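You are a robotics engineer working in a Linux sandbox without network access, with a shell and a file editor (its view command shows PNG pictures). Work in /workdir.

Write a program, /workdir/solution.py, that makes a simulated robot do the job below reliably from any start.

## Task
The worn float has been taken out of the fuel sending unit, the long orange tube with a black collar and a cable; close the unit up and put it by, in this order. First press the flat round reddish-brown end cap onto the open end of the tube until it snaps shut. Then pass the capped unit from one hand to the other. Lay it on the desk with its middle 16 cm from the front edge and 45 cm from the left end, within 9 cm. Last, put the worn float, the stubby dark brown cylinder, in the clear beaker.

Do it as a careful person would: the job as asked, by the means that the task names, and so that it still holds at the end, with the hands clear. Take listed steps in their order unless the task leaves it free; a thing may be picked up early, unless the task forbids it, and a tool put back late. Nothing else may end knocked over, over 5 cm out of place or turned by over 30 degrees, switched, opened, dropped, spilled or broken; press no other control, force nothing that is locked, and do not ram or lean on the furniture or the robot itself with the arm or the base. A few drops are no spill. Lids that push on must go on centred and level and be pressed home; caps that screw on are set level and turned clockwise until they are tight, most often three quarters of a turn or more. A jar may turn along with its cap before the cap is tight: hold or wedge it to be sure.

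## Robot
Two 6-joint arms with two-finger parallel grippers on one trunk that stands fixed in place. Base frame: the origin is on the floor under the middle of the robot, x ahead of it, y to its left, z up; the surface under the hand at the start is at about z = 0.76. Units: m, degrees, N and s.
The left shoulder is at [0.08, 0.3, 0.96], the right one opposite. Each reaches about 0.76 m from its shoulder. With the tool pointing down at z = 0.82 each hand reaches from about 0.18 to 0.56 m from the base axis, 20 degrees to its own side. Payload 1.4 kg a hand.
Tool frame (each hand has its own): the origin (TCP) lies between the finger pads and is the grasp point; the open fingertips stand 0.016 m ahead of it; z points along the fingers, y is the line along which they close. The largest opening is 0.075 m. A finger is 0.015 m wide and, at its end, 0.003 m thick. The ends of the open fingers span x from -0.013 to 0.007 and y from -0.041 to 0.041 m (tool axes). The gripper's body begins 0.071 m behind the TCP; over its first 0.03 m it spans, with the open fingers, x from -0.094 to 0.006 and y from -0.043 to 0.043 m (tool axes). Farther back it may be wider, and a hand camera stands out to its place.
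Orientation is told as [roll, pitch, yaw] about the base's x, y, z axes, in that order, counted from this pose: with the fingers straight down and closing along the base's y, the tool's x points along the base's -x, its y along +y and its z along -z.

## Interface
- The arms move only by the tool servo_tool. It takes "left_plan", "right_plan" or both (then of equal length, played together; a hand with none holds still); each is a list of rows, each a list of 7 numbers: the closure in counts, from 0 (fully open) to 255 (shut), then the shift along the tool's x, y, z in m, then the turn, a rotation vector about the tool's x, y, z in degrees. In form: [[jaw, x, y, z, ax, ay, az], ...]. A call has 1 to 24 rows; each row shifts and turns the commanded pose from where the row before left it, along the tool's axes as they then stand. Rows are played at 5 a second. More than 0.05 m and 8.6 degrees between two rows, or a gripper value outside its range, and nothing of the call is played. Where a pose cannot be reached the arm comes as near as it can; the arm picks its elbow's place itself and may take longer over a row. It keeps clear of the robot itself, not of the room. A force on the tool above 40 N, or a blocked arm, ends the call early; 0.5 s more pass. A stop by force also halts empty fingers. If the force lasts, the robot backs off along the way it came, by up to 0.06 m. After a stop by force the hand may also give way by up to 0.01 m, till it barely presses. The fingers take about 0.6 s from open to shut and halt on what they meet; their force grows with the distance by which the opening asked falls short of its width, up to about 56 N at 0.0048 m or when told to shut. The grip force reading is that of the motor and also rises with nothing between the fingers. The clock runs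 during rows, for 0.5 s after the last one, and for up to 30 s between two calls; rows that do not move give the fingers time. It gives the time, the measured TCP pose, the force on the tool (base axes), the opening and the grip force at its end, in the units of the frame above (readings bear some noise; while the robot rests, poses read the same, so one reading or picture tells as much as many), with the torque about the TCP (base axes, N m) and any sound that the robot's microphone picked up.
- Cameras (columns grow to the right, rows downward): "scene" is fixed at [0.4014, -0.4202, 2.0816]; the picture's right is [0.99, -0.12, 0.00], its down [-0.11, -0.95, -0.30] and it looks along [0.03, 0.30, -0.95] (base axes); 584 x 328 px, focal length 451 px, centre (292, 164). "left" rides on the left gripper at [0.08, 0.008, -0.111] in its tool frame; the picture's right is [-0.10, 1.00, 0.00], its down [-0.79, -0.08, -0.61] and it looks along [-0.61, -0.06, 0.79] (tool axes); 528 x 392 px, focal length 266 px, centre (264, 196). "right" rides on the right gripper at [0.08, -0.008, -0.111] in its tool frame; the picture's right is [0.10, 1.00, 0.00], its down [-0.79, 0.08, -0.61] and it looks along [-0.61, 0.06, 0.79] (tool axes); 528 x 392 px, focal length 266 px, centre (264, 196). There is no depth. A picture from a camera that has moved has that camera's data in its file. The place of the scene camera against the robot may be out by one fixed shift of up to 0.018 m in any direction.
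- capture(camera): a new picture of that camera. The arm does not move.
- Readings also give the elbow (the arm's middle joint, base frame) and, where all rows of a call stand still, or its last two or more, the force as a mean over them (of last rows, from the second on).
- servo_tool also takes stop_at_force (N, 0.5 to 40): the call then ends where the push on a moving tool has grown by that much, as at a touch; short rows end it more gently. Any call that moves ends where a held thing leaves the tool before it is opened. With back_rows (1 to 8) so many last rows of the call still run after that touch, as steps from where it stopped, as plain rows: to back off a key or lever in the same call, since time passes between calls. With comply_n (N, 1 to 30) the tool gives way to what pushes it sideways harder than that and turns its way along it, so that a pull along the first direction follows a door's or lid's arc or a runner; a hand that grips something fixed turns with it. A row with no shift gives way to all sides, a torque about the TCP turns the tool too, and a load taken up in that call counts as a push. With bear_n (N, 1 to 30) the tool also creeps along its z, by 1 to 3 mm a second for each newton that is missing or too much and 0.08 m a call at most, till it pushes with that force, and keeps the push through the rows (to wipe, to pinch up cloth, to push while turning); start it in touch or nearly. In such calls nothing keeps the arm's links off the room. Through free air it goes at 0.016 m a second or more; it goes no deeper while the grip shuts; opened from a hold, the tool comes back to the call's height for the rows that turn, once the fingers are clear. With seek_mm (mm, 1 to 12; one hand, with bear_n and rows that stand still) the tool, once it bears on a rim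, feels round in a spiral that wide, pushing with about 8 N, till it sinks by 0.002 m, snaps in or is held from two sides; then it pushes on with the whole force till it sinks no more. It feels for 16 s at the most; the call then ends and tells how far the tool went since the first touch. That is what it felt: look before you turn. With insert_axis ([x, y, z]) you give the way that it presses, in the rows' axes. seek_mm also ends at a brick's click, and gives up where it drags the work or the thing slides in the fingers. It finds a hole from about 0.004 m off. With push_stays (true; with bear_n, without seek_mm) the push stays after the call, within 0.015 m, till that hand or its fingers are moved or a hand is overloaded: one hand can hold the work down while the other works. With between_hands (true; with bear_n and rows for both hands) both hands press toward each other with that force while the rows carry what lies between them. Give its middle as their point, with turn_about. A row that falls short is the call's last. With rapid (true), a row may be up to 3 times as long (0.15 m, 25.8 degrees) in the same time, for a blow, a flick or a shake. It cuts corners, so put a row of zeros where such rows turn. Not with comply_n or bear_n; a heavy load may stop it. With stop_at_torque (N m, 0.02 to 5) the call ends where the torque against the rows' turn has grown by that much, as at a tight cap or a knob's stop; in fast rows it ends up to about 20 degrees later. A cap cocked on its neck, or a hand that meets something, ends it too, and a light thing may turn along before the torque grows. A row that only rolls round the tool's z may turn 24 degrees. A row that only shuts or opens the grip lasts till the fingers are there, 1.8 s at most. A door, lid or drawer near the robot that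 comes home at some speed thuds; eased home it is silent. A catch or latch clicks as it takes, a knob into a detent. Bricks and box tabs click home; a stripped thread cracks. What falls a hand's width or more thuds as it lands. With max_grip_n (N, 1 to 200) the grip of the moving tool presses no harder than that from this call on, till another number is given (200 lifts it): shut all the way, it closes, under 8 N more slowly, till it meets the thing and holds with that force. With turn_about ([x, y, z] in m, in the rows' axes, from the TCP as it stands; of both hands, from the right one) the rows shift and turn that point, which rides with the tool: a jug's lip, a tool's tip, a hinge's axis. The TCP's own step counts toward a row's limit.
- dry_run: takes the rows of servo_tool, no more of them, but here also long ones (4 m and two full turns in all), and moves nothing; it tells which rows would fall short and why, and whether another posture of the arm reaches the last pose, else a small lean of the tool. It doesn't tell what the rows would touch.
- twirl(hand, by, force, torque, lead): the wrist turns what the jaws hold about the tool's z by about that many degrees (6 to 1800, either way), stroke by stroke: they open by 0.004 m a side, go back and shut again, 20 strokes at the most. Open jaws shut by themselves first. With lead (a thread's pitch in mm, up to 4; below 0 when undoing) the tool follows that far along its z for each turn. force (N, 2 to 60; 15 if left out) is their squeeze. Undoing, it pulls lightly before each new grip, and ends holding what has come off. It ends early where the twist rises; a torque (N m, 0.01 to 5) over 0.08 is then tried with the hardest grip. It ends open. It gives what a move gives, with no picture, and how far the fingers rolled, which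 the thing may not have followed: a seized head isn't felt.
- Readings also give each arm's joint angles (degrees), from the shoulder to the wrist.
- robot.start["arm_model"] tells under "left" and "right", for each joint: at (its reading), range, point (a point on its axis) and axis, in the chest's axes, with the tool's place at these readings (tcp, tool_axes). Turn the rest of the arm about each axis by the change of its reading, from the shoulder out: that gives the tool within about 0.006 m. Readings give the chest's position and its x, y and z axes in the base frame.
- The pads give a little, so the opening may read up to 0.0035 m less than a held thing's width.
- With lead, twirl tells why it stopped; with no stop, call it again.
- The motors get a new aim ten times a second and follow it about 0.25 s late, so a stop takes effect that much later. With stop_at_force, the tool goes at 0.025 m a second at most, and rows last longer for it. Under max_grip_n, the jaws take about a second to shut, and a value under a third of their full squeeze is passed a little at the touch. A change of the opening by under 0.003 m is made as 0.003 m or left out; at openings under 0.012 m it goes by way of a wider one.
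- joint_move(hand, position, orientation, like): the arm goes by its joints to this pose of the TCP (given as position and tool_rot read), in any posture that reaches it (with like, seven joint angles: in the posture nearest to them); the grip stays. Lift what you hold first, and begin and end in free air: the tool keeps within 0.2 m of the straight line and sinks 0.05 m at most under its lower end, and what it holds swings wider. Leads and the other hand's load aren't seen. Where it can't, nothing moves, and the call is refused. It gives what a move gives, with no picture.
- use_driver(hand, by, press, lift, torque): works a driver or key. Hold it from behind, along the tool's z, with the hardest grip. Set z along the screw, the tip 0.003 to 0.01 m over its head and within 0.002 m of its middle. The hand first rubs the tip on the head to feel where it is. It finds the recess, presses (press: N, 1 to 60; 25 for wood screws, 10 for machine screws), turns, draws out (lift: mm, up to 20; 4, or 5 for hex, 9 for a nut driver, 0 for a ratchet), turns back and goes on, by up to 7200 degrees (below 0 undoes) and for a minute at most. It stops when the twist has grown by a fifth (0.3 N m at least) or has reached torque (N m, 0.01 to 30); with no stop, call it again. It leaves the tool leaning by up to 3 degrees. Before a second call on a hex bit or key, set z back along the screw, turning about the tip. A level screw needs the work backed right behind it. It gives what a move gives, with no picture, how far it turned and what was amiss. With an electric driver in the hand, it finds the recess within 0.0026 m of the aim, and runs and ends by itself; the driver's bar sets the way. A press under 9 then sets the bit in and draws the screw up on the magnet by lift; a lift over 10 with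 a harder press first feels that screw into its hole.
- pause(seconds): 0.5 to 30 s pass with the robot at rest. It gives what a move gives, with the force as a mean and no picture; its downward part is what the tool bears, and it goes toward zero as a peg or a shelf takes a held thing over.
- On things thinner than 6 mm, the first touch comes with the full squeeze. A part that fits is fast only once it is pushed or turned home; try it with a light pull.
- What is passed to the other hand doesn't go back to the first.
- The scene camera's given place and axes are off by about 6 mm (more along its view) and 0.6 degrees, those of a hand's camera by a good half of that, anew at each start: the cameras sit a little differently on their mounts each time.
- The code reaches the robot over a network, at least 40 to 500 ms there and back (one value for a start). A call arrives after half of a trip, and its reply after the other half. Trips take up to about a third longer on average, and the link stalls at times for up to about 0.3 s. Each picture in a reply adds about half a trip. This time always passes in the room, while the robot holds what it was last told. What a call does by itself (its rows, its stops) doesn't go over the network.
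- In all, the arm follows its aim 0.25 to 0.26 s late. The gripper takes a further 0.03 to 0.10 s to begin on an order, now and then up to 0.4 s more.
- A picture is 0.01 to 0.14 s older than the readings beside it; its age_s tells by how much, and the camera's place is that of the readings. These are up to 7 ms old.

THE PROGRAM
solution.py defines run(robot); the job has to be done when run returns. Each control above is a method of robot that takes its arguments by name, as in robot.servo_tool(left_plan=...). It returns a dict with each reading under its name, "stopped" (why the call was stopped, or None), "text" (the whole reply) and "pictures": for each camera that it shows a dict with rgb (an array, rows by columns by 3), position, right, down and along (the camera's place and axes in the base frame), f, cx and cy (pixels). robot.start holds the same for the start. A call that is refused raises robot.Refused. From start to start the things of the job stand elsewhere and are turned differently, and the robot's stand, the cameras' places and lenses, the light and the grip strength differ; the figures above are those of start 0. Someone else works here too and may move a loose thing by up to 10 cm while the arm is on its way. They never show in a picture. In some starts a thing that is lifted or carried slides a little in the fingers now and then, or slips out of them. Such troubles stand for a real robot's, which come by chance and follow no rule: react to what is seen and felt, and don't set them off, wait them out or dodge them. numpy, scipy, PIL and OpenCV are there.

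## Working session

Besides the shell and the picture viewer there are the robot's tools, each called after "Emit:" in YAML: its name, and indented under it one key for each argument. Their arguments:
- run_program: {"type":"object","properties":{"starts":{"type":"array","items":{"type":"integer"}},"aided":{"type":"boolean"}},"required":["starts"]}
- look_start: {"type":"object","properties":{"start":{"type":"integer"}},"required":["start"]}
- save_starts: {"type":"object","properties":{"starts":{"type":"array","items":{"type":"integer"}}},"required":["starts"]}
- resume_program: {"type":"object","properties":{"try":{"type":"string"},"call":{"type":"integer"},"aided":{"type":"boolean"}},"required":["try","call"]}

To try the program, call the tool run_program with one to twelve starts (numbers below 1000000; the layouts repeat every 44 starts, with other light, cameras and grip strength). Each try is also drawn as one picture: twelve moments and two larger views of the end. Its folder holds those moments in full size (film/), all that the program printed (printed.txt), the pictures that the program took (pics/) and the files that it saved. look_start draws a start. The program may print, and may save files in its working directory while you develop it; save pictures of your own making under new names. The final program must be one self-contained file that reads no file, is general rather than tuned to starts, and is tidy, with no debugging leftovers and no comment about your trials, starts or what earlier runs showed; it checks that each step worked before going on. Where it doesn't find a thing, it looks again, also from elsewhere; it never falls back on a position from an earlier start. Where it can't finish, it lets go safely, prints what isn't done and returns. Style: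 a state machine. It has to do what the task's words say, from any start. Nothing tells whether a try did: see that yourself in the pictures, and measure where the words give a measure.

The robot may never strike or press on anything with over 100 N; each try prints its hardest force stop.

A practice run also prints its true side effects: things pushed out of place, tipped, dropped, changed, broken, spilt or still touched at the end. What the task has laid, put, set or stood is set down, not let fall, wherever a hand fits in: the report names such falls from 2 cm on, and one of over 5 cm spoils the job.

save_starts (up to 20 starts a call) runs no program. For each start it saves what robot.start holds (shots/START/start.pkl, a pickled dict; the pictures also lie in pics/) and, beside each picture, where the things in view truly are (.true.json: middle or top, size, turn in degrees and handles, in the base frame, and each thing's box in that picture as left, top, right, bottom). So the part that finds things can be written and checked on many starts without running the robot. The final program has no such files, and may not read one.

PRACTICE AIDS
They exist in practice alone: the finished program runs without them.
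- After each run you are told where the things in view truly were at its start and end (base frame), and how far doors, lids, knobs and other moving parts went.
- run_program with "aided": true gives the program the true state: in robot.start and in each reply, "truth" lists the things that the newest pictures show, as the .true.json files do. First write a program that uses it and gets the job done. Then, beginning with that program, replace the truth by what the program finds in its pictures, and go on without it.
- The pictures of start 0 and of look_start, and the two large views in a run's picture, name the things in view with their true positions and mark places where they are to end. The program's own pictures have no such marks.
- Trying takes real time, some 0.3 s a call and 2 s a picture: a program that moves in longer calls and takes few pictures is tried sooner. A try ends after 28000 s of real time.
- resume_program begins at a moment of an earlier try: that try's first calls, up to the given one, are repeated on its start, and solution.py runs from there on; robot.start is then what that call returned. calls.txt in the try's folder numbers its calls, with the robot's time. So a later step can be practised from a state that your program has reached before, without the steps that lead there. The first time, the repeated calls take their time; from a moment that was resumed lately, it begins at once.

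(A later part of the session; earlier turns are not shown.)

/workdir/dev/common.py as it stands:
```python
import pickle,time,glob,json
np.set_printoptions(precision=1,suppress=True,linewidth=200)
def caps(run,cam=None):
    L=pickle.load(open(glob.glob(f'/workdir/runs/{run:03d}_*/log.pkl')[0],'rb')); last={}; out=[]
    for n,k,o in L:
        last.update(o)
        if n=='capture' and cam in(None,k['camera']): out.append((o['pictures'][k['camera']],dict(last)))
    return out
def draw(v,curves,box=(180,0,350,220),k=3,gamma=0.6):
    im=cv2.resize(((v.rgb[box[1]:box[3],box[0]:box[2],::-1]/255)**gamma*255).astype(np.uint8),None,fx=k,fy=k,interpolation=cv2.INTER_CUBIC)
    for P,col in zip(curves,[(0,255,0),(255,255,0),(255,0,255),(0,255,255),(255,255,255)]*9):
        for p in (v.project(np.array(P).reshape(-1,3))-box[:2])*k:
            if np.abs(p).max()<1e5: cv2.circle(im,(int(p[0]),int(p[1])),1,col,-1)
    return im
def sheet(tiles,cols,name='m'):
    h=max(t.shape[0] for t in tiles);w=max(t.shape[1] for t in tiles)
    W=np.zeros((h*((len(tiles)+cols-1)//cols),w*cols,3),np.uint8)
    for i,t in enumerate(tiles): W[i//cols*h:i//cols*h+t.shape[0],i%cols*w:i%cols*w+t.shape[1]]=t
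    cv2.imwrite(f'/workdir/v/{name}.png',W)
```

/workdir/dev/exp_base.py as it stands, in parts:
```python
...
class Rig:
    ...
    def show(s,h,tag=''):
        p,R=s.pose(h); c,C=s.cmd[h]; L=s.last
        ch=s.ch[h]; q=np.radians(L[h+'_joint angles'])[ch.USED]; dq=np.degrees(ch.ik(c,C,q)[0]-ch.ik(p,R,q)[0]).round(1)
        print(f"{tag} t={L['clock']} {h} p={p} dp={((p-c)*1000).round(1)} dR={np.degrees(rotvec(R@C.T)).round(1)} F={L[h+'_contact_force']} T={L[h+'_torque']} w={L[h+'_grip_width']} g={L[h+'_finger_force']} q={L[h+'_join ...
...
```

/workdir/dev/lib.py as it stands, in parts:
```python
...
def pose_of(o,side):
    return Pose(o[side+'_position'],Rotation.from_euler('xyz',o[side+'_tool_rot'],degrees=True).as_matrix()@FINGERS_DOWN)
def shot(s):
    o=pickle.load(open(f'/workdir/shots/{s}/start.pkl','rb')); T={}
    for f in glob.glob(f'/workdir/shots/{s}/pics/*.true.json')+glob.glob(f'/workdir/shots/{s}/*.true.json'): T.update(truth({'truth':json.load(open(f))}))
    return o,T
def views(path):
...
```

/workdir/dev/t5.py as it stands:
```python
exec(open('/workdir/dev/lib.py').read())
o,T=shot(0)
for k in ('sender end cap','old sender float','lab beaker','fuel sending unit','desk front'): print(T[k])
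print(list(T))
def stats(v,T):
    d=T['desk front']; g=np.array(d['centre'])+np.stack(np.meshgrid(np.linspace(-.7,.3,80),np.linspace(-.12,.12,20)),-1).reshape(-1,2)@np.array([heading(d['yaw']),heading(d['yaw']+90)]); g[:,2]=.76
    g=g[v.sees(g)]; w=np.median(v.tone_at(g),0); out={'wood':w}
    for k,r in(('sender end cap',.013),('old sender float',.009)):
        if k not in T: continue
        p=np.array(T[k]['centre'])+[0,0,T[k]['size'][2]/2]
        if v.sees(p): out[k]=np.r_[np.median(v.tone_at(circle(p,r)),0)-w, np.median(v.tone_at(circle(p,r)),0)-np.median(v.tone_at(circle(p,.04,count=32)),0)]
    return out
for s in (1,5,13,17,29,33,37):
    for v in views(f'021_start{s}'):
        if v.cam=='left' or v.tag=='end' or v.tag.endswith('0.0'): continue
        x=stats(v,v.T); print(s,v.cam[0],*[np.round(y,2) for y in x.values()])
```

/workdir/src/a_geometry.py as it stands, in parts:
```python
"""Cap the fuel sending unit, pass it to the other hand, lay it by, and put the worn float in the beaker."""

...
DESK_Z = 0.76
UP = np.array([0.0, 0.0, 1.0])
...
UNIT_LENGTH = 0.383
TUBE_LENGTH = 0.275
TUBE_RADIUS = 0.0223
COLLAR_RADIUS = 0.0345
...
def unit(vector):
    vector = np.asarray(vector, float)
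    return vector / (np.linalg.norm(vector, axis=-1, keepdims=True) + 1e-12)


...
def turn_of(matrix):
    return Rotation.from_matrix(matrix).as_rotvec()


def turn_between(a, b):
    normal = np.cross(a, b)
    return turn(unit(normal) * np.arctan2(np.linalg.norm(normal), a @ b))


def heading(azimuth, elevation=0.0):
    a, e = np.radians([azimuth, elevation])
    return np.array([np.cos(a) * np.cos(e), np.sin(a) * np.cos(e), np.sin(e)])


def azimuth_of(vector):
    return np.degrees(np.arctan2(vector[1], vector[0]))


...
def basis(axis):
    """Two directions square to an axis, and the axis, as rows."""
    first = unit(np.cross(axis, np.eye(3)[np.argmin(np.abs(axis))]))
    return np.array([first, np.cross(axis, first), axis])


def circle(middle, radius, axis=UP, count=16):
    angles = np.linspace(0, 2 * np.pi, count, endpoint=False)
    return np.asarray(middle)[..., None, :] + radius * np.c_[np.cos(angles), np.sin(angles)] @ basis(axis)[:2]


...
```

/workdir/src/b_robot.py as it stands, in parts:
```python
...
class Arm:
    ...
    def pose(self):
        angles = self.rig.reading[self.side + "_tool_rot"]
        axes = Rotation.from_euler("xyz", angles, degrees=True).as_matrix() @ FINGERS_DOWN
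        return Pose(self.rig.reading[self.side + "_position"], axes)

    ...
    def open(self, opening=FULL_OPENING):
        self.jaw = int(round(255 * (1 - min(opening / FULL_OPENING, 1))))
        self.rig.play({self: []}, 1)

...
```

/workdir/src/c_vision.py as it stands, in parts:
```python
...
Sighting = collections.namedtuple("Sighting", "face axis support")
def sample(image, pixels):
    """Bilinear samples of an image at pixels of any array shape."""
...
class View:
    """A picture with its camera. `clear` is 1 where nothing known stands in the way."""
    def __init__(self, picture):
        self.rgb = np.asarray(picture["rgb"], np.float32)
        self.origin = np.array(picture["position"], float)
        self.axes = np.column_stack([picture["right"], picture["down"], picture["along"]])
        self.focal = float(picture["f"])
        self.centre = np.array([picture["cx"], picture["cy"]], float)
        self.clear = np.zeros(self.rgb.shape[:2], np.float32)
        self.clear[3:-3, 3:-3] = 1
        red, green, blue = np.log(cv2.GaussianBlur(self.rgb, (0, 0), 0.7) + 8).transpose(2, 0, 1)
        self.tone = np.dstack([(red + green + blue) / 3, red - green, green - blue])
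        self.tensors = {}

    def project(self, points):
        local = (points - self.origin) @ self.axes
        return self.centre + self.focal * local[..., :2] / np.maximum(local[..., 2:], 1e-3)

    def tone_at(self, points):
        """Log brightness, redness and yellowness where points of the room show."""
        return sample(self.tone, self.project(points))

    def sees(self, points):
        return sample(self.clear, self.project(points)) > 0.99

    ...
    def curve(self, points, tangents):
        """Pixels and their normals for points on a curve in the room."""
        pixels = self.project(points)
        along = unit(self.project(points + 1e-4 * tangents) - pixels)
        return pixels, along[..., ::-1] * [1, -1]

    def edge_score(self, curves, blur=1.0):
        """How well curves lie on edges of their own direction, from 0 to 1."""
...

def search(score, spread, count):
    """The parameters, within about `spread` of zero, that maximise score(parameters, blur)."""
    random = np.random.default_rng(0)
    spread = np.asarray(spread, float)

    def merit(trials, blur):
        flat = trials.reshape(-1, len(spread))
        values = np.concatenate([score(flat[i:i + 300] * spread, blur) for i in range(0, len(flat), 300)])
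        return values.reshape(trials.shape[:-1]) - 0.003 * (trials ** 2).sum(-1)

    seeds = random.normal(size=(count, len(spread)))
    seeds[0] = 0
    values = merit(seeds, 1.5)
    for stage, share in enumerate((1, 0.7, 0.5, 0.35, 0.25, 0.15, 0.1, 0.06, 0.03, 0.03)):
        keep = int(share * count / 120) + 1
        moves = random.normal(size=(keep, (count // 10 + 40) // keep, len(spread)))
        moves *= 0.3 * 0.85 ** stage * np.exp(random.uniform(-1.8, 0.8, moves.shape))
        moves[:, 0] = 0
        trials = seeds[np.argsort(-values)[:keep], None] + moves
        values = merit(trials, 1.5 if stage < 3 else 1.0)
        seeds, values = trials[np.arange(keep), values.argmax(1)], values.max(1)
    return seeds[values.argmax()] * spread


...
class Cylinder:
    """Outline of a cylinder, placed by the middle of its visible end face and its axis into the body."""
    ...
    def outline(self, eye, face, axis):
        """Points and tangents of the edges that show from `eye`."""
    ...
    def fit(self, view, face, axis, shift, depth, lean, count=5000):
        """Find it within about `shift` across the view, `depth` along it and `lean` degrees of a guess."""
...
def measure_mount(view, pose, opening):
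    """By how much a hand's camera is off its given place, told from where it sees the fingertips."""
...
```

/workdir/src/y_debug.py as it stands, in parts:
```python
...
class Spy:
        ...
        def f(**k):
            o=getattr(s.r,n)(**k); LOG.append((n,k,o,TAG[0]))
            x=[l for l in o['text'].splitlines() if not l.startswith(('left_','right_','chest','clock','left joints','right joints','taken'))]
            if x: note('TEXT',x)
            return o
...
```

```bash
cd /workdir && sed -i "s/d\['centre'\]/d['top']/; /^for k in/d; /^print(list/d" dev/t5.py && cat >> dev/t5.py <<'E'
A={}
for s in range(60):
    o,T=shot(s); v=View(o['pictures']['scene'])
    for k,x in stats(v,T).items(): A.setdefault(k,[]).append(x)
for k,x in A.items(): print(k,'\n',np.percentile(x,[0,5,25,50,75,95,100],axis=0).round(2))
E
python3 dev/t5.py
```

```text
1 s [4.23 0.44 0.48] [ 0.01 -0.05 -0.24  0.08 -0.05 -0.29] [-0.13 -0.27 -0.32 -0.02 -0.29 -0.34]
1 r [4.29 0.46 0.57] [-0.21  0.    0.1   0.02  0.01  0.17] [-0.45  0.01  0.02 -0.06  0.02 -0.03]
1 r [4.2  0.46 0.57] [ 0.06 -0.03 -0.05 -0.08 -0.02  0.03] [-0.07  0.01 -0.04 -0.1  -0.01 -0.02]
1 r [4.19 0.46 0.56] [ 0.08  0.   -0.13 -0.1  -0.01 -0.18] [-0.   -0.01 -0.08 -0.17 -0.01 -0.03]
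1 r [4.46 0.46 0.56] [-0.19  0.01  0.02  0.03  0.02  0.13] [-0.46  0.02  0.1  -0.02  0.02  0.07]
5 s [4.7  0.4  0.41] [-0.05 -0.04 -0.2   0.01 -0.04 -0.22] [-0.1  -0.17 -0.24 -0.07 -0.17 -0.21]
5 r [4.23 0.43 0.54] [ 0.06 -0.04 -0.31 -0.   -0.04 -0.3 ]
5 r [4.39 0.42 0.49] [ 0.09 -0.04 -0.27  0.03 -0.04 -0.29] [-0.1  -0.25 -0.34 -0.22 -0.27 -0.38]
5 r [4.37 0.42 0.49] [ 0.09 -0.03 -0.28 -0.02 -0.04 -0.3 ]
5 r [4.55 0.42 0.5 ] [-0.46 -0.02 -0.24  0.03 -0.03 -0.28] [-0.55 -0.23 -0.29 -0.28 -0.25 -0.31]
13 s [4.35 0.37 0.35] [-0.01 -0.02 -0.06  0.15 -0.06 -0.12] [-0.06  0.   -0.03 -0.    0.01  0.03]
13 r [3.97 0.45 0.65] [ 0.23 -0.04 -0.36  0.1  -0.04 -0.34]
13 r [4.23 0.43 0.58] [ 0.13 -0.05 -0.33  0.03 -0.06 -0.36] [-0.1  -0.24 -0.34 -0.2  -0.26 -0.37]
13 r [4.13 0.43 0.57] [ 0.23 -0.03 -0.3   0.09 -0.05 -0.39] [-0.02 -0.26 -0.36 -0.2  -0.26 -0.32]
13 r [4.51 0.43 0.59] [-0.54 -0.05 -0.31 -0.03 -0.07 -0.41] [-0.53 -0.22 -0.32 -0.04 -0.23 -0.34]
17 s [4.34 0.45 0.46] [ 0.04 -0.05 -0.21  0.11 -0.07 -0.28] [ 0.07 -0.26 -0.3   0.04 -0.24 -0.25]
17 r [4.18 0.51 0.64] [-0.06 -0.02 -0.21  0.08 -0.03 -0.26] [-0.46 -0.2  -0.33 -0.24 -0.19 -0.34]
17 r [4.16 0.51 0.67] [-0.05  0.01 -0.23 -0.05 -0.01 -0.23] [-0.21 -0.24 -0.39 -0.38 -0.24 -0.34]
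17 r [4.03 0.51 0.65] [ 0.03  0.01 -0.27 -0.15  0.01 -0.24]
17 r [4.28 0.5  0.63] [-0.43 -0.01 -0.05  0.07 -0.03 -0.12]
29 s [4.21 0.48 0.58] [ 0.02 -0.04 -0.25 -0.02 -0.05 -0.31] [-0.28 -0.18 -0.26 -0.18 -0.16 -0.2 ]
29 r [4.27 0.51 0.65]
29 r [4.02 0.51 0.66] [ 0.21 -0.02 -0.09  0.03  0.03  0.1 ] [ 0.02  0.04  0.14 -0.1   0.02  0.13]
29 r [3.95 0.5  0.66] [ 0.25 -0.02 -0.02  0.08 -0.04 -0.08]
29 r [4.16 0.51 0.67] [-0.02 -0.03 -0.18  0.17 -0.04 -0.19] [-0.05  0.   -0.01 -0.15 -0.   -0.03]
33 s [4.18 0.4  0.51] [ 0.05 -0.02 -0.01  0.1  -0.04 -0.08] [-0.26  0.01 -0.01 -0.16  0.01 -0.  ]
33 r [4.2  0.47 0.61] [ 0.02 -0.03 -0.28  0.1  -0.04 -0.36]
33 r [4.26 0.46 0.61] [ 0.19 -0.04 -0.36  0.12 -0.05 -0.37] [-0.05 -0.25 -0.38 -0.1  -0.27 -0.36]
33 r [4.22 0.47 0.61] [ 0.24 -0.04 -0.32  0.07 -0.05 -0.35]
33 r [4.31 0.46 0.61] [-0.3  -0.03 -0.3   0.03 -0.04 -0.39] [-0.15 -0.26 -0.37 -0.1  -0.28 -0.29]
37 s [4.5  0.38 0.39] [ 0.03 -0.02 -0.13  0.09 -0.07 -0.23] [-0.35 -0.2  -0.19 -0.28 -0.13 -0.08]
37 r [4.19 0.52 0.67] [ 0.09 -0.04 -0.32  0.1  -0.05 -0.39]
37 r [4.21 0.51 0.64] [ 0.15 -0.06 -0.37  0.15 -0.05 -0.35] [-0.07 -0.26 -0.36 -0.16 -0.28 -0.42]
37 r [4.06 0.51 0.64] [ 0.26 -0.04 -0.33  0.09 -0.05 -0.38]
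37 r [4.11 0.51 0.64] [ 0.04 -0.14 -0.41  0.15 -0.15 -0.47] [-0.04 -0.26 -0.38 -0.12 -0.28 -0.42]Traceback (most recent call last):
  File "/workdir/dev/t5.py", line 18, in <module>
    for k,x in stats(v,T).items(): A.setdefault(k,[]).append(x)
               ~~~~~^^^^^
  File "/workdir/dev/t5.py", line 4, in stats
    d=T['desk front']; g=np.array(d['top'])+np.stack(np.meshgrid(np.linspace(-.7,.3,80),np.linspace(-.12,.12,20)),-1).reshape(-1,2)@np.array([heading(d['yaw']),heading(d['yaw']+90)]); g[:,2]=.76
      ~^^^^^^^^^^^^^^
KeyError: 'desk front'
```

```bash
cd /workdir && python3 - <<'E'
exec(open('/workdir/dev/lib.py').read())
T=[]
for s in (5,13,17,33):
    for v in views(f'021_start{s}'):
        if v.tag=='lab beaker 0.05': T.append(draw(v,[],(170,0,350,170),2,0.7))
for s in (5,13,17,33):
    for v in views(f'021_start{s}'):
        if v.tag=='old sender float 0.0': T.append(draw(v,[],(200,0,320,100),3,0.7))
for s in (5,13,17,33):
    for v in views(f'021_start{s}'):
        if v.tag=='park' and v.cam=='scene':
            c=v.project(np.array(v.T['lab beaker']['centre'])).astype(int); T.append(draw(v,[],(c[0]-80,c[1]-45,c[0]+40,c[1]+45),3,0.7))
sheet(T,4)
E
```

```text
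(no output)
```

View /workdir/v/m.png

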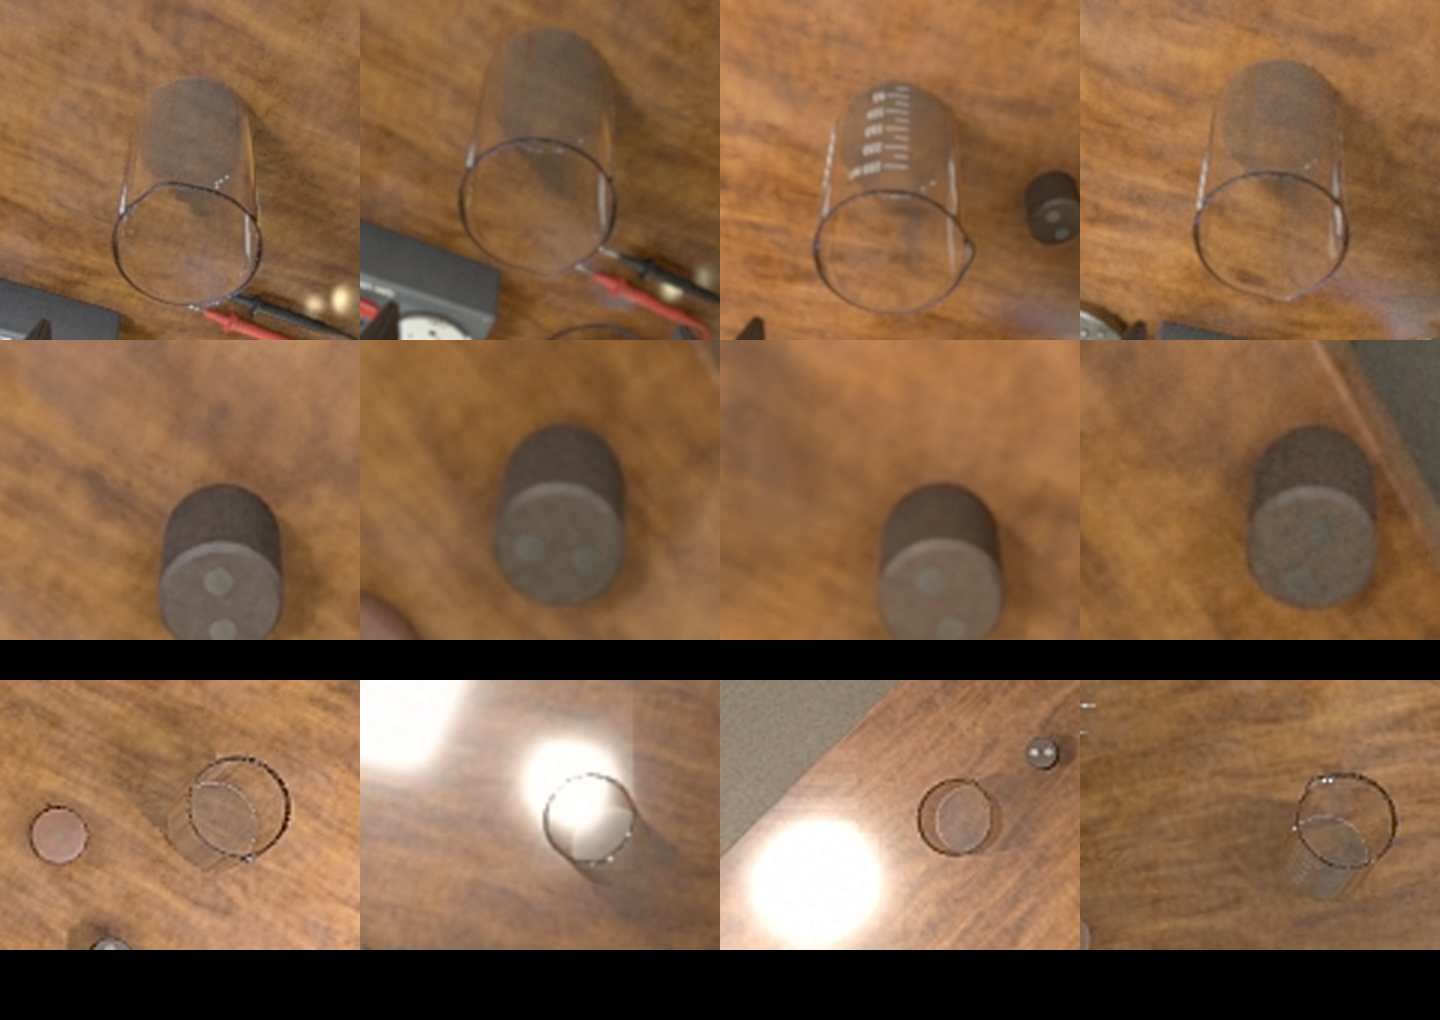

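```bash
cd /workdir && python3 - <<'E'
exec(open('/workdir/dev/lib.py').read())
T=[]
for s in (1,5,17,33):
    for v in views(f'021_start{s}'):
        if v.tag=='park' and v.cam=='scene':
            c=np.array(v.T['fuel sending unit']['centre']); f=heading(v.T['desk front']['yaw']+86,3); l=unit(np.cross(UP,f))
            a,b=np.meshgrid(np.arange(-.22,.22,.0005),np.arange(.06,-.06,-.0005))
            im=sample(v.rgb,v.project(c+a[...,None]*f+b[...,None]*l))[...,::-1]; im=((im/255)**.6*255).astype(np.uint8).copy()
            for x in range(-20,21,2): cv2.line(im,(440+x*20,0),(440+x*20,8),(0,255,0)); cv2.putText(im,str(x),(432+x*20,20),0,.35,(0,255,0))
            T.append(im)
sheet(T,1); A=cv2.imread('v/m.png')
T=[]
for s in (5,17):
    for v in views(f'021_start{s}'):
        if v.tag=='tube 0': T.append(draw(v,[],(180,60,350,300),2,0.55))
sheet(T,1); B=cv2.imread('v/m.png'); cv2.imwrite('v/m.png',np.hstack([A[:960],B[:960]]))
E
```

```text
(no output)
```

View /workdir/v/m.png

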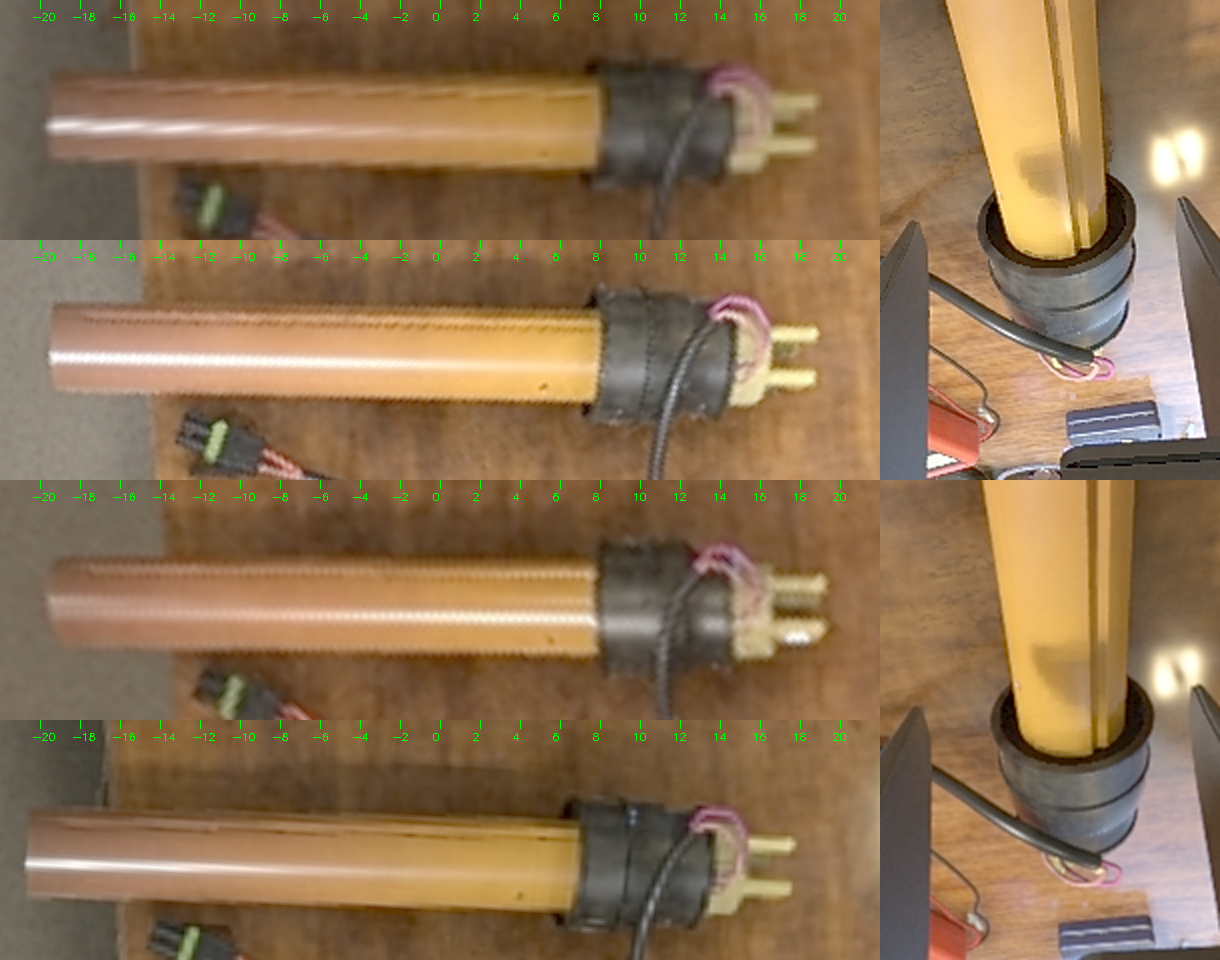

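```bash
cd /workdir && python3 - <<'E'
s=open('src/c_vision.py').read()
s=s.replace('''        self.tensors = {}

    def project''','''        woody = (np.abs(self.tone[..., 1:] - [0.47, 0.55]) < [0.17, 0.25]).all(-1)
        self.wood = np.median(self.tone[woody], 0) if woody.any() else np.array([4.3, 0.47, 0.55])
        self.tensors = {}

    def project''')
s=s.replace('''        """Log brightness, redness and yellowness where points of the room show."""
        return sample(self.tone, self.project(points))''','''        """Log brightness, redness and yellowness where points of the room show, over those of the desk's wood."""
        return sample(self.tone, self.project(points)) - self.wood''')
s=s.replace('''

def search(''','''
    def line_score(self, curves, blur=1.0):
        """How well curves lie on thin dark lines, from 0 to 1."""
        pixels, normals = self.curve(*curves)
        before, on, after = (sample(self.tone, pixels + way * normals)[..., 0] for way in (-2.5 * blur, 0, 2.5 * blur))
        dip = np.maximum(np.minimum(before, after) - on, 0) * sample(self.clear, pixels)
        return (dip / (dip + 0.06)).mean(-1)


def search(''')
open('src/c_vision.py','w').write(s)
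s=open('src/a_geometry.py').read()
s=s.replace('TUBE_LENGTH = 0.275','TUBE_LENGTH = 0.274')
open('src/a_geometry.py','w').write(s)
E
cat > src/d_finders.py <<'E'
# ---------------------------------------------------------------- finding things

class Plan:
    """A view redrawn from straight above, as if all that it shows lay at one height."""

    def __init__(self, view, middle, height, extent, cell=0.002):
        steps = np.arange(-extent, extent, cell)
        grid = np.meshgrid(middle[0] + steps, middle[1] + steps, [height], indexing="ij")
        self.points, self.cell = np.concatenate(grid, -1), cell
        self.tone = view.tone_at(self.points)
        self.seen = view.sees(self.points)

    def likeness(self, tint, spread=(0.45, 0.09, 0.13)):
        return np.exp(-0.5 * (((self.tone - tint) / spread) ** 2).sum(-1)) * self.seen

    def woodiness(self):
        """1 on the desk, also where the light glares on it, and 0 beside it."""
        return np.clip(np.maximum((self.tone[..., 1] + 0.26) / 0.12, (self.tone[..., 0] - 0.5) / 0.2), 0, 1)

    def blobs(self, likeness, radius):
        def mean_within(reach):
            cells = int(reach / self.cell)
            disc = cv2.getStructuringElement(cv2.MORPH_ELLIPSE, (2 * cells + 1,) * 2)
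            return cv2.filter2D(likeness, -1, disc / disc.sum())
        return mean_within(0.85 * radius) - 1.2 * mean_within(2.6 * radius)

    def rings(self, radius):
        brightness = np.where(self.seen, self.tone[..., 0], np.nan).astype(np.float32)
        brightness = cv2.GaussianBlur(brightness, (0, 0), 0.7)
        total = 0
        for way in circle(np.zeros(3), 1, count=28)[:, :2]:
            inner, on, outer = (np.roll(brightness, np.round(way * (radius / self.cell + step)).astype(int), (0, 1))
                                for step in (-3, 0, 3))
            dip = np.fmax(np.minimum(inner, outer) - on, 0)
            total += dip / (dip + 0.03) / 28
        return total

    def peaks(self, score, least, count):
        """The best places, as (score, point)."""
        tops = (score == ndimage.maximum_filter(score, int(0.04 / self.cell))) & (score > least)
        return sorted(zip(score[tops], self.points[tops]), key=lambda peak: -peak[0])[:count]


class Solid:
    """A short cylinder of one tint that stands on the desk."""

    def __init__(self, name, shape, tint):
        self.name, self.shape, self.tint = name, shape, np.array(tint)
        self.top = DESK_Z + shape.length

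    def guesses(self, view, middle, extent):
        plan = Plan(view, middle, self.top, extent)
        return [point for _, point in plan.peaks(plan.blobs(plan.likeness(self.tint), self.shape.radius), 0.2, 4)]

    def confirm(self, view, guess):
        distance = np.linalg.norm(guess - view.origin)
        found = self.shape.fit(view, guess, -UP, 0.003 + self.shape.length / 6, 0.07 * distance, 4)
        tint = np.median(view.tone_at(circle(found.face, 0.65 * self.shape.radius)), 0)
        return found if found.support > 0.6 and (np.abs(tint - self.tint)[1:] < (0.13, 0.2)).all() else None


class Beaker:
    """The clear beaker, told by the thin dark line of its rim."""

    name, top, radius = "beaker", DESK_Z + 0.094, 0.0342

    def guesses(self, view, middle, extent):
        plan = Plan(view, middle, self.top, extent)
        score = np.max([plan.rings(self.radius * scale) for scale in (0.88, 0.94, 1, 1.06, 1.12)], 0)
        return [point for _, point in plan.peaks(score, 0.3, 4)]

    def confirm(self, view, guess):
        ways, rim = basis(unit(guess - view.origin)), circle(np.zeros(3), self.radius, count=64)

        def placed(params):
            return guess + params[..., :3] @ ways, unit(params[..., 3:] @ np.eye(3)[:2] - UP)

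        def score(params, blur):
            face, axis = (part[..., None, :] for part in placed(params))
            spokes = self.radius * unit(np.cross(axis, rim))
            return view.line_score((face + spokes, np.cross(axis, spokes)), blur)

        params = search(score, [0.003, 0.003, 0.08 * np.linalg.norm(guess - view.origin), 0.06, 0.06], 5000)
        return Sighting(*placed(params), score(params, 1.0))


CAP = Solid("cap", Cylinder(0.0202, 0.0098, 0.21, rings=[(0.0039, 0.0008, 12)], side_points=3), (0.05, -0.04, -0.3))
FLOAT = Solid("float", Cylinder(0.016, 0.03, side_points=12), (-0.15, -0.24, -0.34))
BEAKER = Beaker()
MOUTH = Cylinder(TUBE_RADIUS, 0.10, rings=[(0.0185, 0, 36)], far_end=False, side_points=30)
TUBE = Cylinder(TUBE_RADIUS, TUBE_LENGTH, rings=[(COLLAR_RADIUS, -0.005, 64)], side_points=60)


def find_unit(view, middle, extent):
    """The unit as it lies on the desk: where the tube leaves the collar, and the way from there to its end."""
    plan = Plan(view, middle, DESK_Z + 0.04, extent, 0.003)
    black = plan.likeness((-0.7, -0.42, -0.45), (0.6, 0.14, 0.22))
    axes = np.array([heading(azimuth, -3) for azimuth in np.arange(0, 360, 1.5)])
    starts = 0.033 * axes + np.linspace(-0.009, 0.009, 7)[:, None, None] * np.cross(UP, axes)
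    trials = []
    for darkness, collar in plan.peaks(plan.blobs(black, 0.033), 0.15, 8):
        body = view.tone_at(collar + axes[:, None] * np.linspace(0.05, 0.28, 12)[:, None])
        score = view.edge_score(TUBE.outline(view.origin, collar + starts, axes), 1.5)
        score = score * (body[..., 1] > -0.25).mean(-1) + 0.2 * darkness
        offset, way = np.unravel_index(score.argmax(), score.shape)
        trials.append((score.max(), collar + starts[offset, way], axes[way]))
    if not trials:
        return None
    _, face, axis = max(trials, key=lambda trial: trial[0])
    return TUBE.fit(view, face, axis, 0.006, 0.001, 1.0, 2000)


def find_edge(plan, azimuths, within=True):
    """The strongest straight edge of the desk whose inward side faces one of these ways: inward, offset, length."""
    wood = cv2.GaussianBlur(plan.woodiness(), (0, 0), 1.5)
    slope = np.stack(np.gradient(wood), -1)
    used = ndimage.binary_erosion(plan.seen, iterations=4) & (np.linalg.norm(slope, axis=-1) > 0.02) & within
    slope, points = slope[used], plan.points[used]
    best = (None, 0.0, 0.0)
    for inward in map(heading, azimuths):
        votes = np.maximum(slope @ inward[:2] - 2 * np.abs(slope @ [inward[1], -inward[0]]), 0)
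        counts, offsets = np.histogram(points @ inward, np.arange(-1.5, 1.5, plan.cell), weights=votes)
        lengths = np.convolve(counts, [0.5, 0.9, 1, 1.1, 1, 0.9, 0.5], "same") * plan.cell
        if lengths.max() > best[2]:
            best = (inward, offsets[lengths.argmax()] + plan.cell / 2, lengths.max())
    return best


E
cat > dev/t6.py <<'E'
exec(open('/workdir/dev/lib.py').read())
import sys
def corner(d): return np.array(d['top'])-0.80*heading(d['yaw'])-0.132*heading(d['yaw']+90)
def test(s,v,T):
    out=f'{s:>3}'; t0=time.time(); M=np.array([.42,0,0])
    for th,k in((CAP,'sender end cap'),(FLOAT,'old sender float'),(BEAKER,'lab beaker')):
        if k not in T: out+='  ?'; continue
        g=th.guesses(v,M,0.55); d=[np.linalg.norm((p-T[k]['centre'])[:2])<0.04 for p in g]
        out+=f"  {d.index(True) if any(d) else '-'}/{len(g)}"
    t1=time.time()
    u=find_unit(v,M,0.7)
    if u and 'fuel sending unit' in T and 'desk front' in T:
        m=u.face+u.axis*(TUBE_LENGTH-UNIT_LENGTH/2); out+=f" tube {np.linalg.norm((m-T['fuel sending unit']['centre'])[:2])*1e3:4.0f} {(azimuth_of(-u.axis)-T['desk front']['yaw']-86):6.1f} {u.support:.2f}"
    t2=time.time()
    if 'desk front' in T:
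        p=Plan(v,M,DESK_Z,0.9,0.004); n,o,l=find_edge(p,np.arange(-60,60,.5)); dep=p.points@n-o
        n2,o2,l2=find_edge(p,[azimuth_of(n)-90],(dep>0)&(dep<.7)); c=n*o+n2*o2; e=c-corner(T['desk front'])
        out+=f" desk {azimuth_of(n2)-T['desk front']['yaw']:5.1f} {e@n*1e3:4.0f} {l:.2f} | {e@n2*1e3:4.0f} {l2:.2f}"
    print(out)
if sys.argv[1]=='park':
  for s in (1,5,13,17,21,29,33,37):
    for v in views(f'021_start{s}'):
        if v.tag=='park' and v.cam=='scene': test(s,v,v.T)
else:
  for s in range(44):
    o,T=shot(s); test(s,View(o['pictures']['scene']),T)
E
time python3 dev/t6.py park; python3 dev/t6.py all
```

```text
  1  0/4  0/4  0/4 tube    3   -1.2 0.55 desk   0.0   -4 1.01 |    0 0.47
  5  0/4  0/4  0/4 tube    5   -1.7 0.66 desk   0.0   -3 0.68 |   -3 0.26
 13  0/3  0/4  0/4 tube   14   -0.1 0.71 desk   1.0    7 1.03 |    8 0.22
 17  0/4  0/4  0/4 tube    2   -1.7 0.59 desk   0.0    4 0.84 |   -1 0.55
 21  0/4  0/4  0/4 tube  267  -73.7 0.43 desk   1.0   -6 0.71 |   22 0.36
 29  0/4  0/4  0/4 tube   11   -2.6 0.79 desk  -0.5    6 0.64 |    6 0.51
 33  0/4  0/4  0/4 tube   17   -1.9 0.72 desk  -0.5  -10 0.83 |   12 0.50
 37  0/4  0/4  0/4 tube    7   -1.1 0.58 desk  -0.5   11 0.69 |    7 0.39
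  0  0/4  0/4  -/4 tube    4   -1.7 0.79 desk  -0.5   -2 0.47 |   -2 0.40
  1  2/4  2/4  -/4 tube    3   -1.0 0.55 desk   0.0   -4 0.84 |    0 0.43
  2  0/4  0/4  0/4 tube   15   -1.1 0.66 desk   0.5   -9 0.73 |   -3 0.46
  3  0/4  1/4  -/4
  4  1/4  0/4  1/4 tube   21   -1.0 0.54 desk   0.0    1 0.45 |   25 0.26
  5  0/4  0/4  -/4 tube    5   -1.6 0.68 desk   0.0   -3 0.63 |  953 0.08
  6  0/4  2/4  0/4 tube   12   -0.7 0.77 desk   1.0   -3 0.63 |   16 0.26
  7  0/4  0/4  -/4 tube    8   -1.7 0.61 desk   0.0    7 0.67 |  915 0.11
  8  0/4  0/4  0/4 tube    1   -0.3 0.72 desk   0.5   -9 0.60 |   -5 0.28
  9  0/4  0/4  0/4 tube   16   -1.3 0.60 desk  -0.5   20 0.68 |  240 0.07
 10  0/4  0/4  0/4 tube    4   -0.2 0.63 desk   0.5   -5 0.48 |   -3 0.37
 11  3/4  1/4  0/4 tube    8   -0.9 0.69 desk   0.0   -3 0.64 |    1 0.47
 12  0/4  0/4  -/4 tube   10   -2.1 0.74 desk   0.5   -2 0.52 |  -11 0.36
 13  0/3  0/4  -/4 tube   14   -0.0 0.74 desk   1.0    7 0.65 |    8 0.22
 14  0/4  0/4  0/4 tube   16   -0.2 0.79 desk   0.5  -12 0.68 |  -16 0.21
 15  0/4  0/4  -/4 tube    7   -1.3 0.58 desk   0.0    3 0.59 |    4 0.13
 16  0/4  1/4  -/4 tube   15   -1.0 0.73 desk   0.0   13 0.87 |    9 0.25
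 17  0/4  0/4  -/4 tube    4   -0.6 0.61 desk   0.0    4 0.57 |   -1 0.54
 18  1/4  0/4  2/4 tube   10   -0.6 0.58 desk   0.5   -3 0.54 |  -11 0.14
 19  0/4  0/4  0/4 tube   11   -1.4 0.60 desk  -0.0    3 0.55 |   -6 0.14
 20  0/4  0/4  -/4
 21  0/4  0/4  0/4 tube  267  -73.1 0.47 desk   1.0   -6 0.71 |   22 0.36
 22  0/4  0/4  -/4 tube    5   -1.1 0.66 desk   0.5   -5 0.63 |  239 0.09
 23  3/4  0/4  2/4 tube    4   -2.2 0.74 desk   0.5   -6 0.61 |   -3 0.32
 24  -/4  -/4  0/4 tube  273  -67.6 0.53 desk  -0.5    8 0.70 |   -4 0.19
 25  0/4  0/4  -/4
 26  1/4  0/4  0/4 tube   16   -0.6 0.63 desk   0.5    6 0.81 |   15 0.42
 27  0/4  0/4  0/4 tube   92   76.8 0.47 desk   0.0   -4 0.78 |   -8 0.27
 28  -/4  0/4  0/4 tube  255  -56.0 0.42 desk   0.5    5 0.72 | 1071 0.13
 29  0/4  0/4  0/4 tube   13   -1.6 0.76 desk  -0.5    6 0.55 |    6 0.38
 30  1/4  1/4  1/4 tube   11   -2.6 0.73 desk  -1.0   19 0.67 |  181 0.09
 31  1/4  3/4  0/4 tube   19   -1.0 0.74 desk  -0.5   29 0.60 |   -7 0.27
 32  ?  0/4  1/4 tube  453  113.0 0.57 desk  -1.0    3 0.62 |  -30 0.18
 33  0/4  0/4  -/4 tube   17   -1.9 0.72 desk  -0.5  -10 0.68 |   12 0.22
 34  0/4  0/4  1/4 tube   11   -1.2 0.52 desk  -0.5   -0 0.59 |    3 0.26
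 35  0/4  0/4  0/4 tube   15   -1.0 0.74 desk   0.0   -6 0.56 |   15 0.23
 36  2/4  2/4  0/4 tube    2   -0.8 0.63 desk   0.0    3 0.82 |   -1 0.36
 37  0/4  -/4  0/4 tube    7   -1.3 0.66 desk  -0.5   11 0.34 |    7 0.35
 38  -/4  -/4  -/4 tube    9   -0.8 0.79 desk   0.0    6 0.66 |    9 0.21
 39  2/4  -/4  -/4 tube    9   -0.1 0.76 desk   1.0   -3 0.55 |   11 0.22
 40  -/4  0/4  0/4 tube   11   -1.0 0.75 desk   0.5  -13 0.58 |    6 0.27
 41  0/4  0/4  2/4 tube   11   -1.6 0.71 desk   0.0  -13 0.61 |   12 0.48
 42  0/4  0/4  0/4 tube    6   -1.8 0.66 desk  -0.5    3 0.41 |    7 0.18
 43  0/4  0/4  -/4 tube   20   -1.6 0.78 desk   0.0  -27 0.67 |   -6 0.12
real	0m11.389s
user	0m10.471s
sys	0m1.283s
```

```bash
cd /workdir && cat >> dev/lib.py <<'E'
def mounts(path):
    o=pickle.load(open(glob.glob(f'/workdir/runs/{path}/log.pkl')[0],'rb'))[0][2]
    return {c:measure_mount(View(o['pictures'][c]),pose_of(o,c),o[c+'_grip_width'])[0] for c in('left','right')}
def cviews(path):
    m=mounts(path)
    for v in views(path):
        if v.cam!='scene': v.origin-=v.pose.axes@m[v.cam]
        yield v
E
cat > dev/t7.py <<'E'
exec(open('/workdir/dev/lib.py').read())
TH={'sender end cap':CAP,'old sender float':FLOAT,'lab beaker':BEAKER}; tiles=[]
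for s in (1,5,13,17,29,33,37):
    for v in cviews(f'021_start{s}'):
        k=v.tag.rsplit(' ',1)[0]
        if k in TH:
            th=TH[k]; p=np.array(v.T[k]['centre'][:2]+[th.top]); t0=time.time()
            fs=[th.confirm(v,g) for g in th.guesses(v,p,0.16)]; f=fs[0] if fs else None
            txt=' '.join('x' if x is None else f'{x.support:.2f}' for x in fs)
            if f is None: print(s,v.tag,txt); continue
            # true orientation error: rotation (tool axes) taking seen ray to true ray, and seen up to true up
            a=np.degrees(v.pose.axes.T@turn_of(turn_between(unit(f.face-v.pose.position),unit(p-v.pose.position))))
            b=np.degrees(v.pose.axes.T@turn_of(turn_between(f.axis,-UP)))
            print(s,th.name[:3],((f.face-p)*1e3).round(),'range',round((np.linalg.norm(f.face-v.pose.position)-np.linalg.norm(p-v.pose.position))*1e3),a.round(1),b.round(1),txt,f'{time.time()-t0:.1f}s')
        if k=='tube':
            ax=-heading(v.T['desk front']['yaw']+84.8,3); p=np.array(v.T['fuel sending unit']['centre'])-ax*(TUBE_LENGTH-0.194)
            u=find_unit(v,p,0.2); f=TUBE.fit(v,p,ax,0.012,0.012,4)
            print(s,'tub',((f.face-p)*1e3).round(),np.degrees(v.pose.axes.T@turn_of(turn_between(f.axis,ax))).round(1),round(f.support,2),'find',u and (((u.face-p)*1e3).round(),round(u.support,2)))
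            if len(tiles)<12: tiles.append(draw(v,[TUBE.outline(v.origin,f.face,f.axis)[0]],(160,0,380,260),1.2))
sheet(tiles,6)
E
python3 dev/t7.py
```

```text
1 bea [-5. -8. -7.] range 4 [-2.7 -4.1 -0.3] [-0.6 -0.4  0.2] 0.67 0.19 0.22 0.22 0.4s
1 bea [-2. -5. -5.] range 5 [-4.5 -4.   1.3] [-0.5  0.2  0.2] 0.66 0.24 0.44 0.16 0.4s
1 flo [  0. -12. -11.] range 9 [-2.8 -3.2  0.1] [-0.4  0.5  0.1] 0.93 x x x 0.6s
1 flo [  1. -10.  -6.] range 6 [-4.1 -3.   1.2] [-0.5  0.3  0.2] 0.95 0.76 x 0.5s
1 cap [ -1. -12.  -6.] range 4 [-2.8 -3.   0.2] [ 0.8 -0.6 -0.3] 0.94 x x x 0.6s
1 cap [ 1. -8. -3.] range 4 [-3.4 -2.3  1. ] [-0.7 -2.   0.2] 0.88 x x 0.5s
1 tub [  2.   6. -13.] [ 0.1 -1.6  0.6] 0.78 find (array([27.,  5.,  5.]), np.float64(0.46))
1 tub [  5.   5. -10.] [ 0.2 -1.8  0.7] 0.68 find (array([41.,  4.,  0.]), np.float64(0.43))
5 bea [4. 4. 5.] range -2 [1.3 3.1 0.1] [ 0.2  3.3 -0.1] 0.61 0.47 0.27 0.35 0.4s
5 bea [3. 6. 2.] range -1 [ 6.4  6.6 -2. ] [ 0.2  4.  -0.1] 0.60 0.24 0.27 0.31 0.4s
5 flo [6. 8. 0.] range 3 [ 1.3  2.7 -0.1] [ 0.6  4.8 -0.2] 0.97 0.61 x x 0.7s
5 flo [3. 8. 0.] range 0 [ 3.3  3.5 -1.1] [ 0.4  4.4 -0.2] 0.96 x x x 0.7s
5 cap [4. 9. 3.] range 0 [ 1.7  2.9 -0.1] [ 1.1  2.2 -0.4] 0.86 x x 0.5s
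5 cap [2. 9. 2.] range -2 [ 3.8  3.8 -1.2] [-0.   1.6  0. ] 0.91 x x 0.5s
5 tub [  2.   2. -15.] [ 0.5 -2.3  2.8] 0.76 find (array([  2.,   2., -16.]), np.float64(0.75))
5 tub [  5.   3. -10.] [ 0.6 -2.1  3. ] 0.7 find (array([38.,  3.,  1.]), np.float64(0.44))
13 bea [  51. -147.   19.] range 64 [-55.3   3.3  -3.2] [-6.6  3.4  2.5] 0.49 0.34 0.23 0.37 0.4s
13 bea [-36.  57.   5.] range 33 [ 56.  -14.2 -18.4] [ 2.3 -2.3 -0.9] 0.23 0.49 0.33 0.21 0.4s
13 flo [ 1.  3. -4.] range 5 [ 0.6  0.5 -0. ] [ 1.5  3.4 -0.5] 0.99 x x x 0.7s
13 flo [-0.  3. -2.] range 2 [ 1.3  1.1 -0.4] [ 1.3  2.8 -0.5] 0.95 x x x 0.7s
13 cap [ 1.  1. -1.] range 1 [ 0.1  0.3 -0. ] [ 2.   2.1 -0.7] 0.83 x x 0.5s
13 cap [ 0.  2. -0.] range 1 [ 1.   0.9 -0.3] [ 1.   0.5 -0.4] 0.88 x x x 0.7s
13 tub [  5.   9. -12.] [-0.3 -1.4 -1.9] 0.76 find (array([31.,  4.,  6.]), np.float64(0.47))
13 tub [ 7.  5. -8.] [-0.3 -1.1 -1.7] 0.69 find (array([36., -1.,  4.]), np.float64(0.41))
17 bea [ 6. -1.  7.] range -4 [-0.8  4.1  0. ] [-0.9  3.8  0.4] 0.57 0.16 0.48 0.20 0.4s
17 bea [4. 1. 4.] range -4 [-0.3  5.5  0.3] [ 0.4  5.1 -0.1] 0.56 0.45 0.27 0.15 0.4s
17 flo [14.  8. -1.] range 6 [ 0.6  4.7 -0.1] [ 0.3  5.8 -0.1] 0.90 x x x 0.7s
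17 flo [6. 9. 2.] range -1 [ 2.9  5.  -0.9] [-0.4  6.   0.2] 0.96 x x x 0.7s
17 cap [ 6. 16.  7.] range -2 [ 2.6  5.2 -0.2] [ 0.7  4.2 -0.2] 0.86 x x 0.5s
17 cap [ 2. 15.  5.] range -3 [ 5.3  6.4 -1.8] [-0.3  4.1  0.1] 0.85 x x x 0.7s
17 tub [10. -4. -4.] [-0.1  0.9 -0.4] 0.77 find (array([51., -5.,  5.]), np.float64(0.57))
17 tub [ 9.  0. -4.] [-0.1  1.3 -0.1] 0.66 find (array([62.,  0.,  4.]), np.float64(0.5))
29 bea [  44. -128.  -20.] range 87 [-34.6  15.4  -2.9] [ 5.1  4.3 -1.8] 0.47 0.54 0.60 0.21 0.4s
29 bea [  88. -123.  -15.] range -6 [-80.4  65.1 -20.2] [-3.8  5.5  1.4] 0.40 0.17 0.19 0.40 0.4s
29 flo [ -8.   1. -11.] range 9 [ 1.1 -3.1 -0.1] [ 1.6 -0.1 -0.6] 0.99 x x 0.5s
29 flo [-6.  0. -7.] range 7 [ 1.  -2.9 -0.4] [ 1.7 -0.3 -0.6] 0.99 x 0.3s
29 cap [-9. -2. -7.] range 5 [ 0.6 -3.5  0. ] [ 1.9 -1.3 -0.7] 0.90 x x x 0.7s
29 cap [-6. -3. -5.] range 5 [-0.  -3.5  0.1] [ 1.4 -2.1 -0.5] 0.91 x x 0.5s
29 tub [ 13. -18.   5.] [-0.4  3.7 -1.4] 0.76 find (array([ 67., -29.,   3.]), np.float64(0.58))
29 tub [ 11. -11.   2.] [-0.3  3.6 -1.2] 0.68 find (array([ 91., -26.,  -2.]), np.float64(0.45))
33 bea [-0. -1. -1.] range 1 [-0.6 -0.5 -0.1] [ 0.3  3.1 -0.1] 0.57 0.37 0.26 0.18 0.4s
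33 bea [-0. -0. -1.] range 1 [-0.1 -0.3  0. ] [ 0.4  2.8 -0.1] 0.60 0.32 0.31 0.37 0.4s
33 flo [ 2.  4. -5.] range 6 [ 0.4  0.8 -0. ] [ 1.5  3.  -0.5] 0.92 x 0.67 0.5s
33 flo [ 1.  4. -3.] range 3 [ 1.1  1.9 -0.4] [ 1.2  2.7 -0.4] 0.99 x 0.4s
33 cap [ 2.  1. -2.] range 3 [-0.1  0.5  0. ] [ 0.6  2.1 -0.2] 0.84 x x 0.5s
33 cap [ 2.  2. -0.] range 0 [ 0.3  1.2 -0.1] [ 1.   0.9 -0.4] 0.86 x x 0.5s
33 tub [ 8. -1. -6.] [0.1 0.7 0.9] 0.77 find (array([49., -8.,  9.]), np.float64(0.49))
33 tub [ 8. -0. -5.] [0.2 0.5 1.2] 0.7 find (array([59., -8.,  3.]), np.float64(0.51))
37 bea [ 1. -1.  0.] range 0 [-0.4  0.6 -0. ] [-0.1  3.6  0.1] 0.76 0.41 0.26 0.82 0.4s
37 bea [  52. -112.   14.] range 84 [-65.6  29.7  20.2] [ 6.1 -4.3 -2.2] 0.49 0.71 0.79 0.33 0.4s
37 flo [ 4.  2. -3.] range 4 [ 0.4  1.  -0. ] [ 0.7  3.  -0.2] 0.91 x x x 0.7s
37 flo [ 2.  4. -2.] range 2 [ 1.7  1.7 -0.7] [ 0.5  2.6 -0.2] 0.96 x x 0.60 0.7s
37 cap [3. 5. 0.] range 1 [ 1.2  1.4 -0.1] [ 1.1  1.1 -0.4] 0.95 x x 0.5s
37 cap [ 2.  6. -0.] range 0 [ 2.5  2.2 -0.9] [ 0.6  0.6 -0.2] 0.89 x x x 0.7s
37 tub [  3.  -3. -10.] [-0.8 -1.  -4.4] 0.76 find (array([ 3., -3., -9.]), np.float64(0.77))
37 tub [ 7.  0. -6.] [-0.7 -1.1 -4.1] 0.67 find (array([ 13.,  -0., -12.]), np.float64(0.44))
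```

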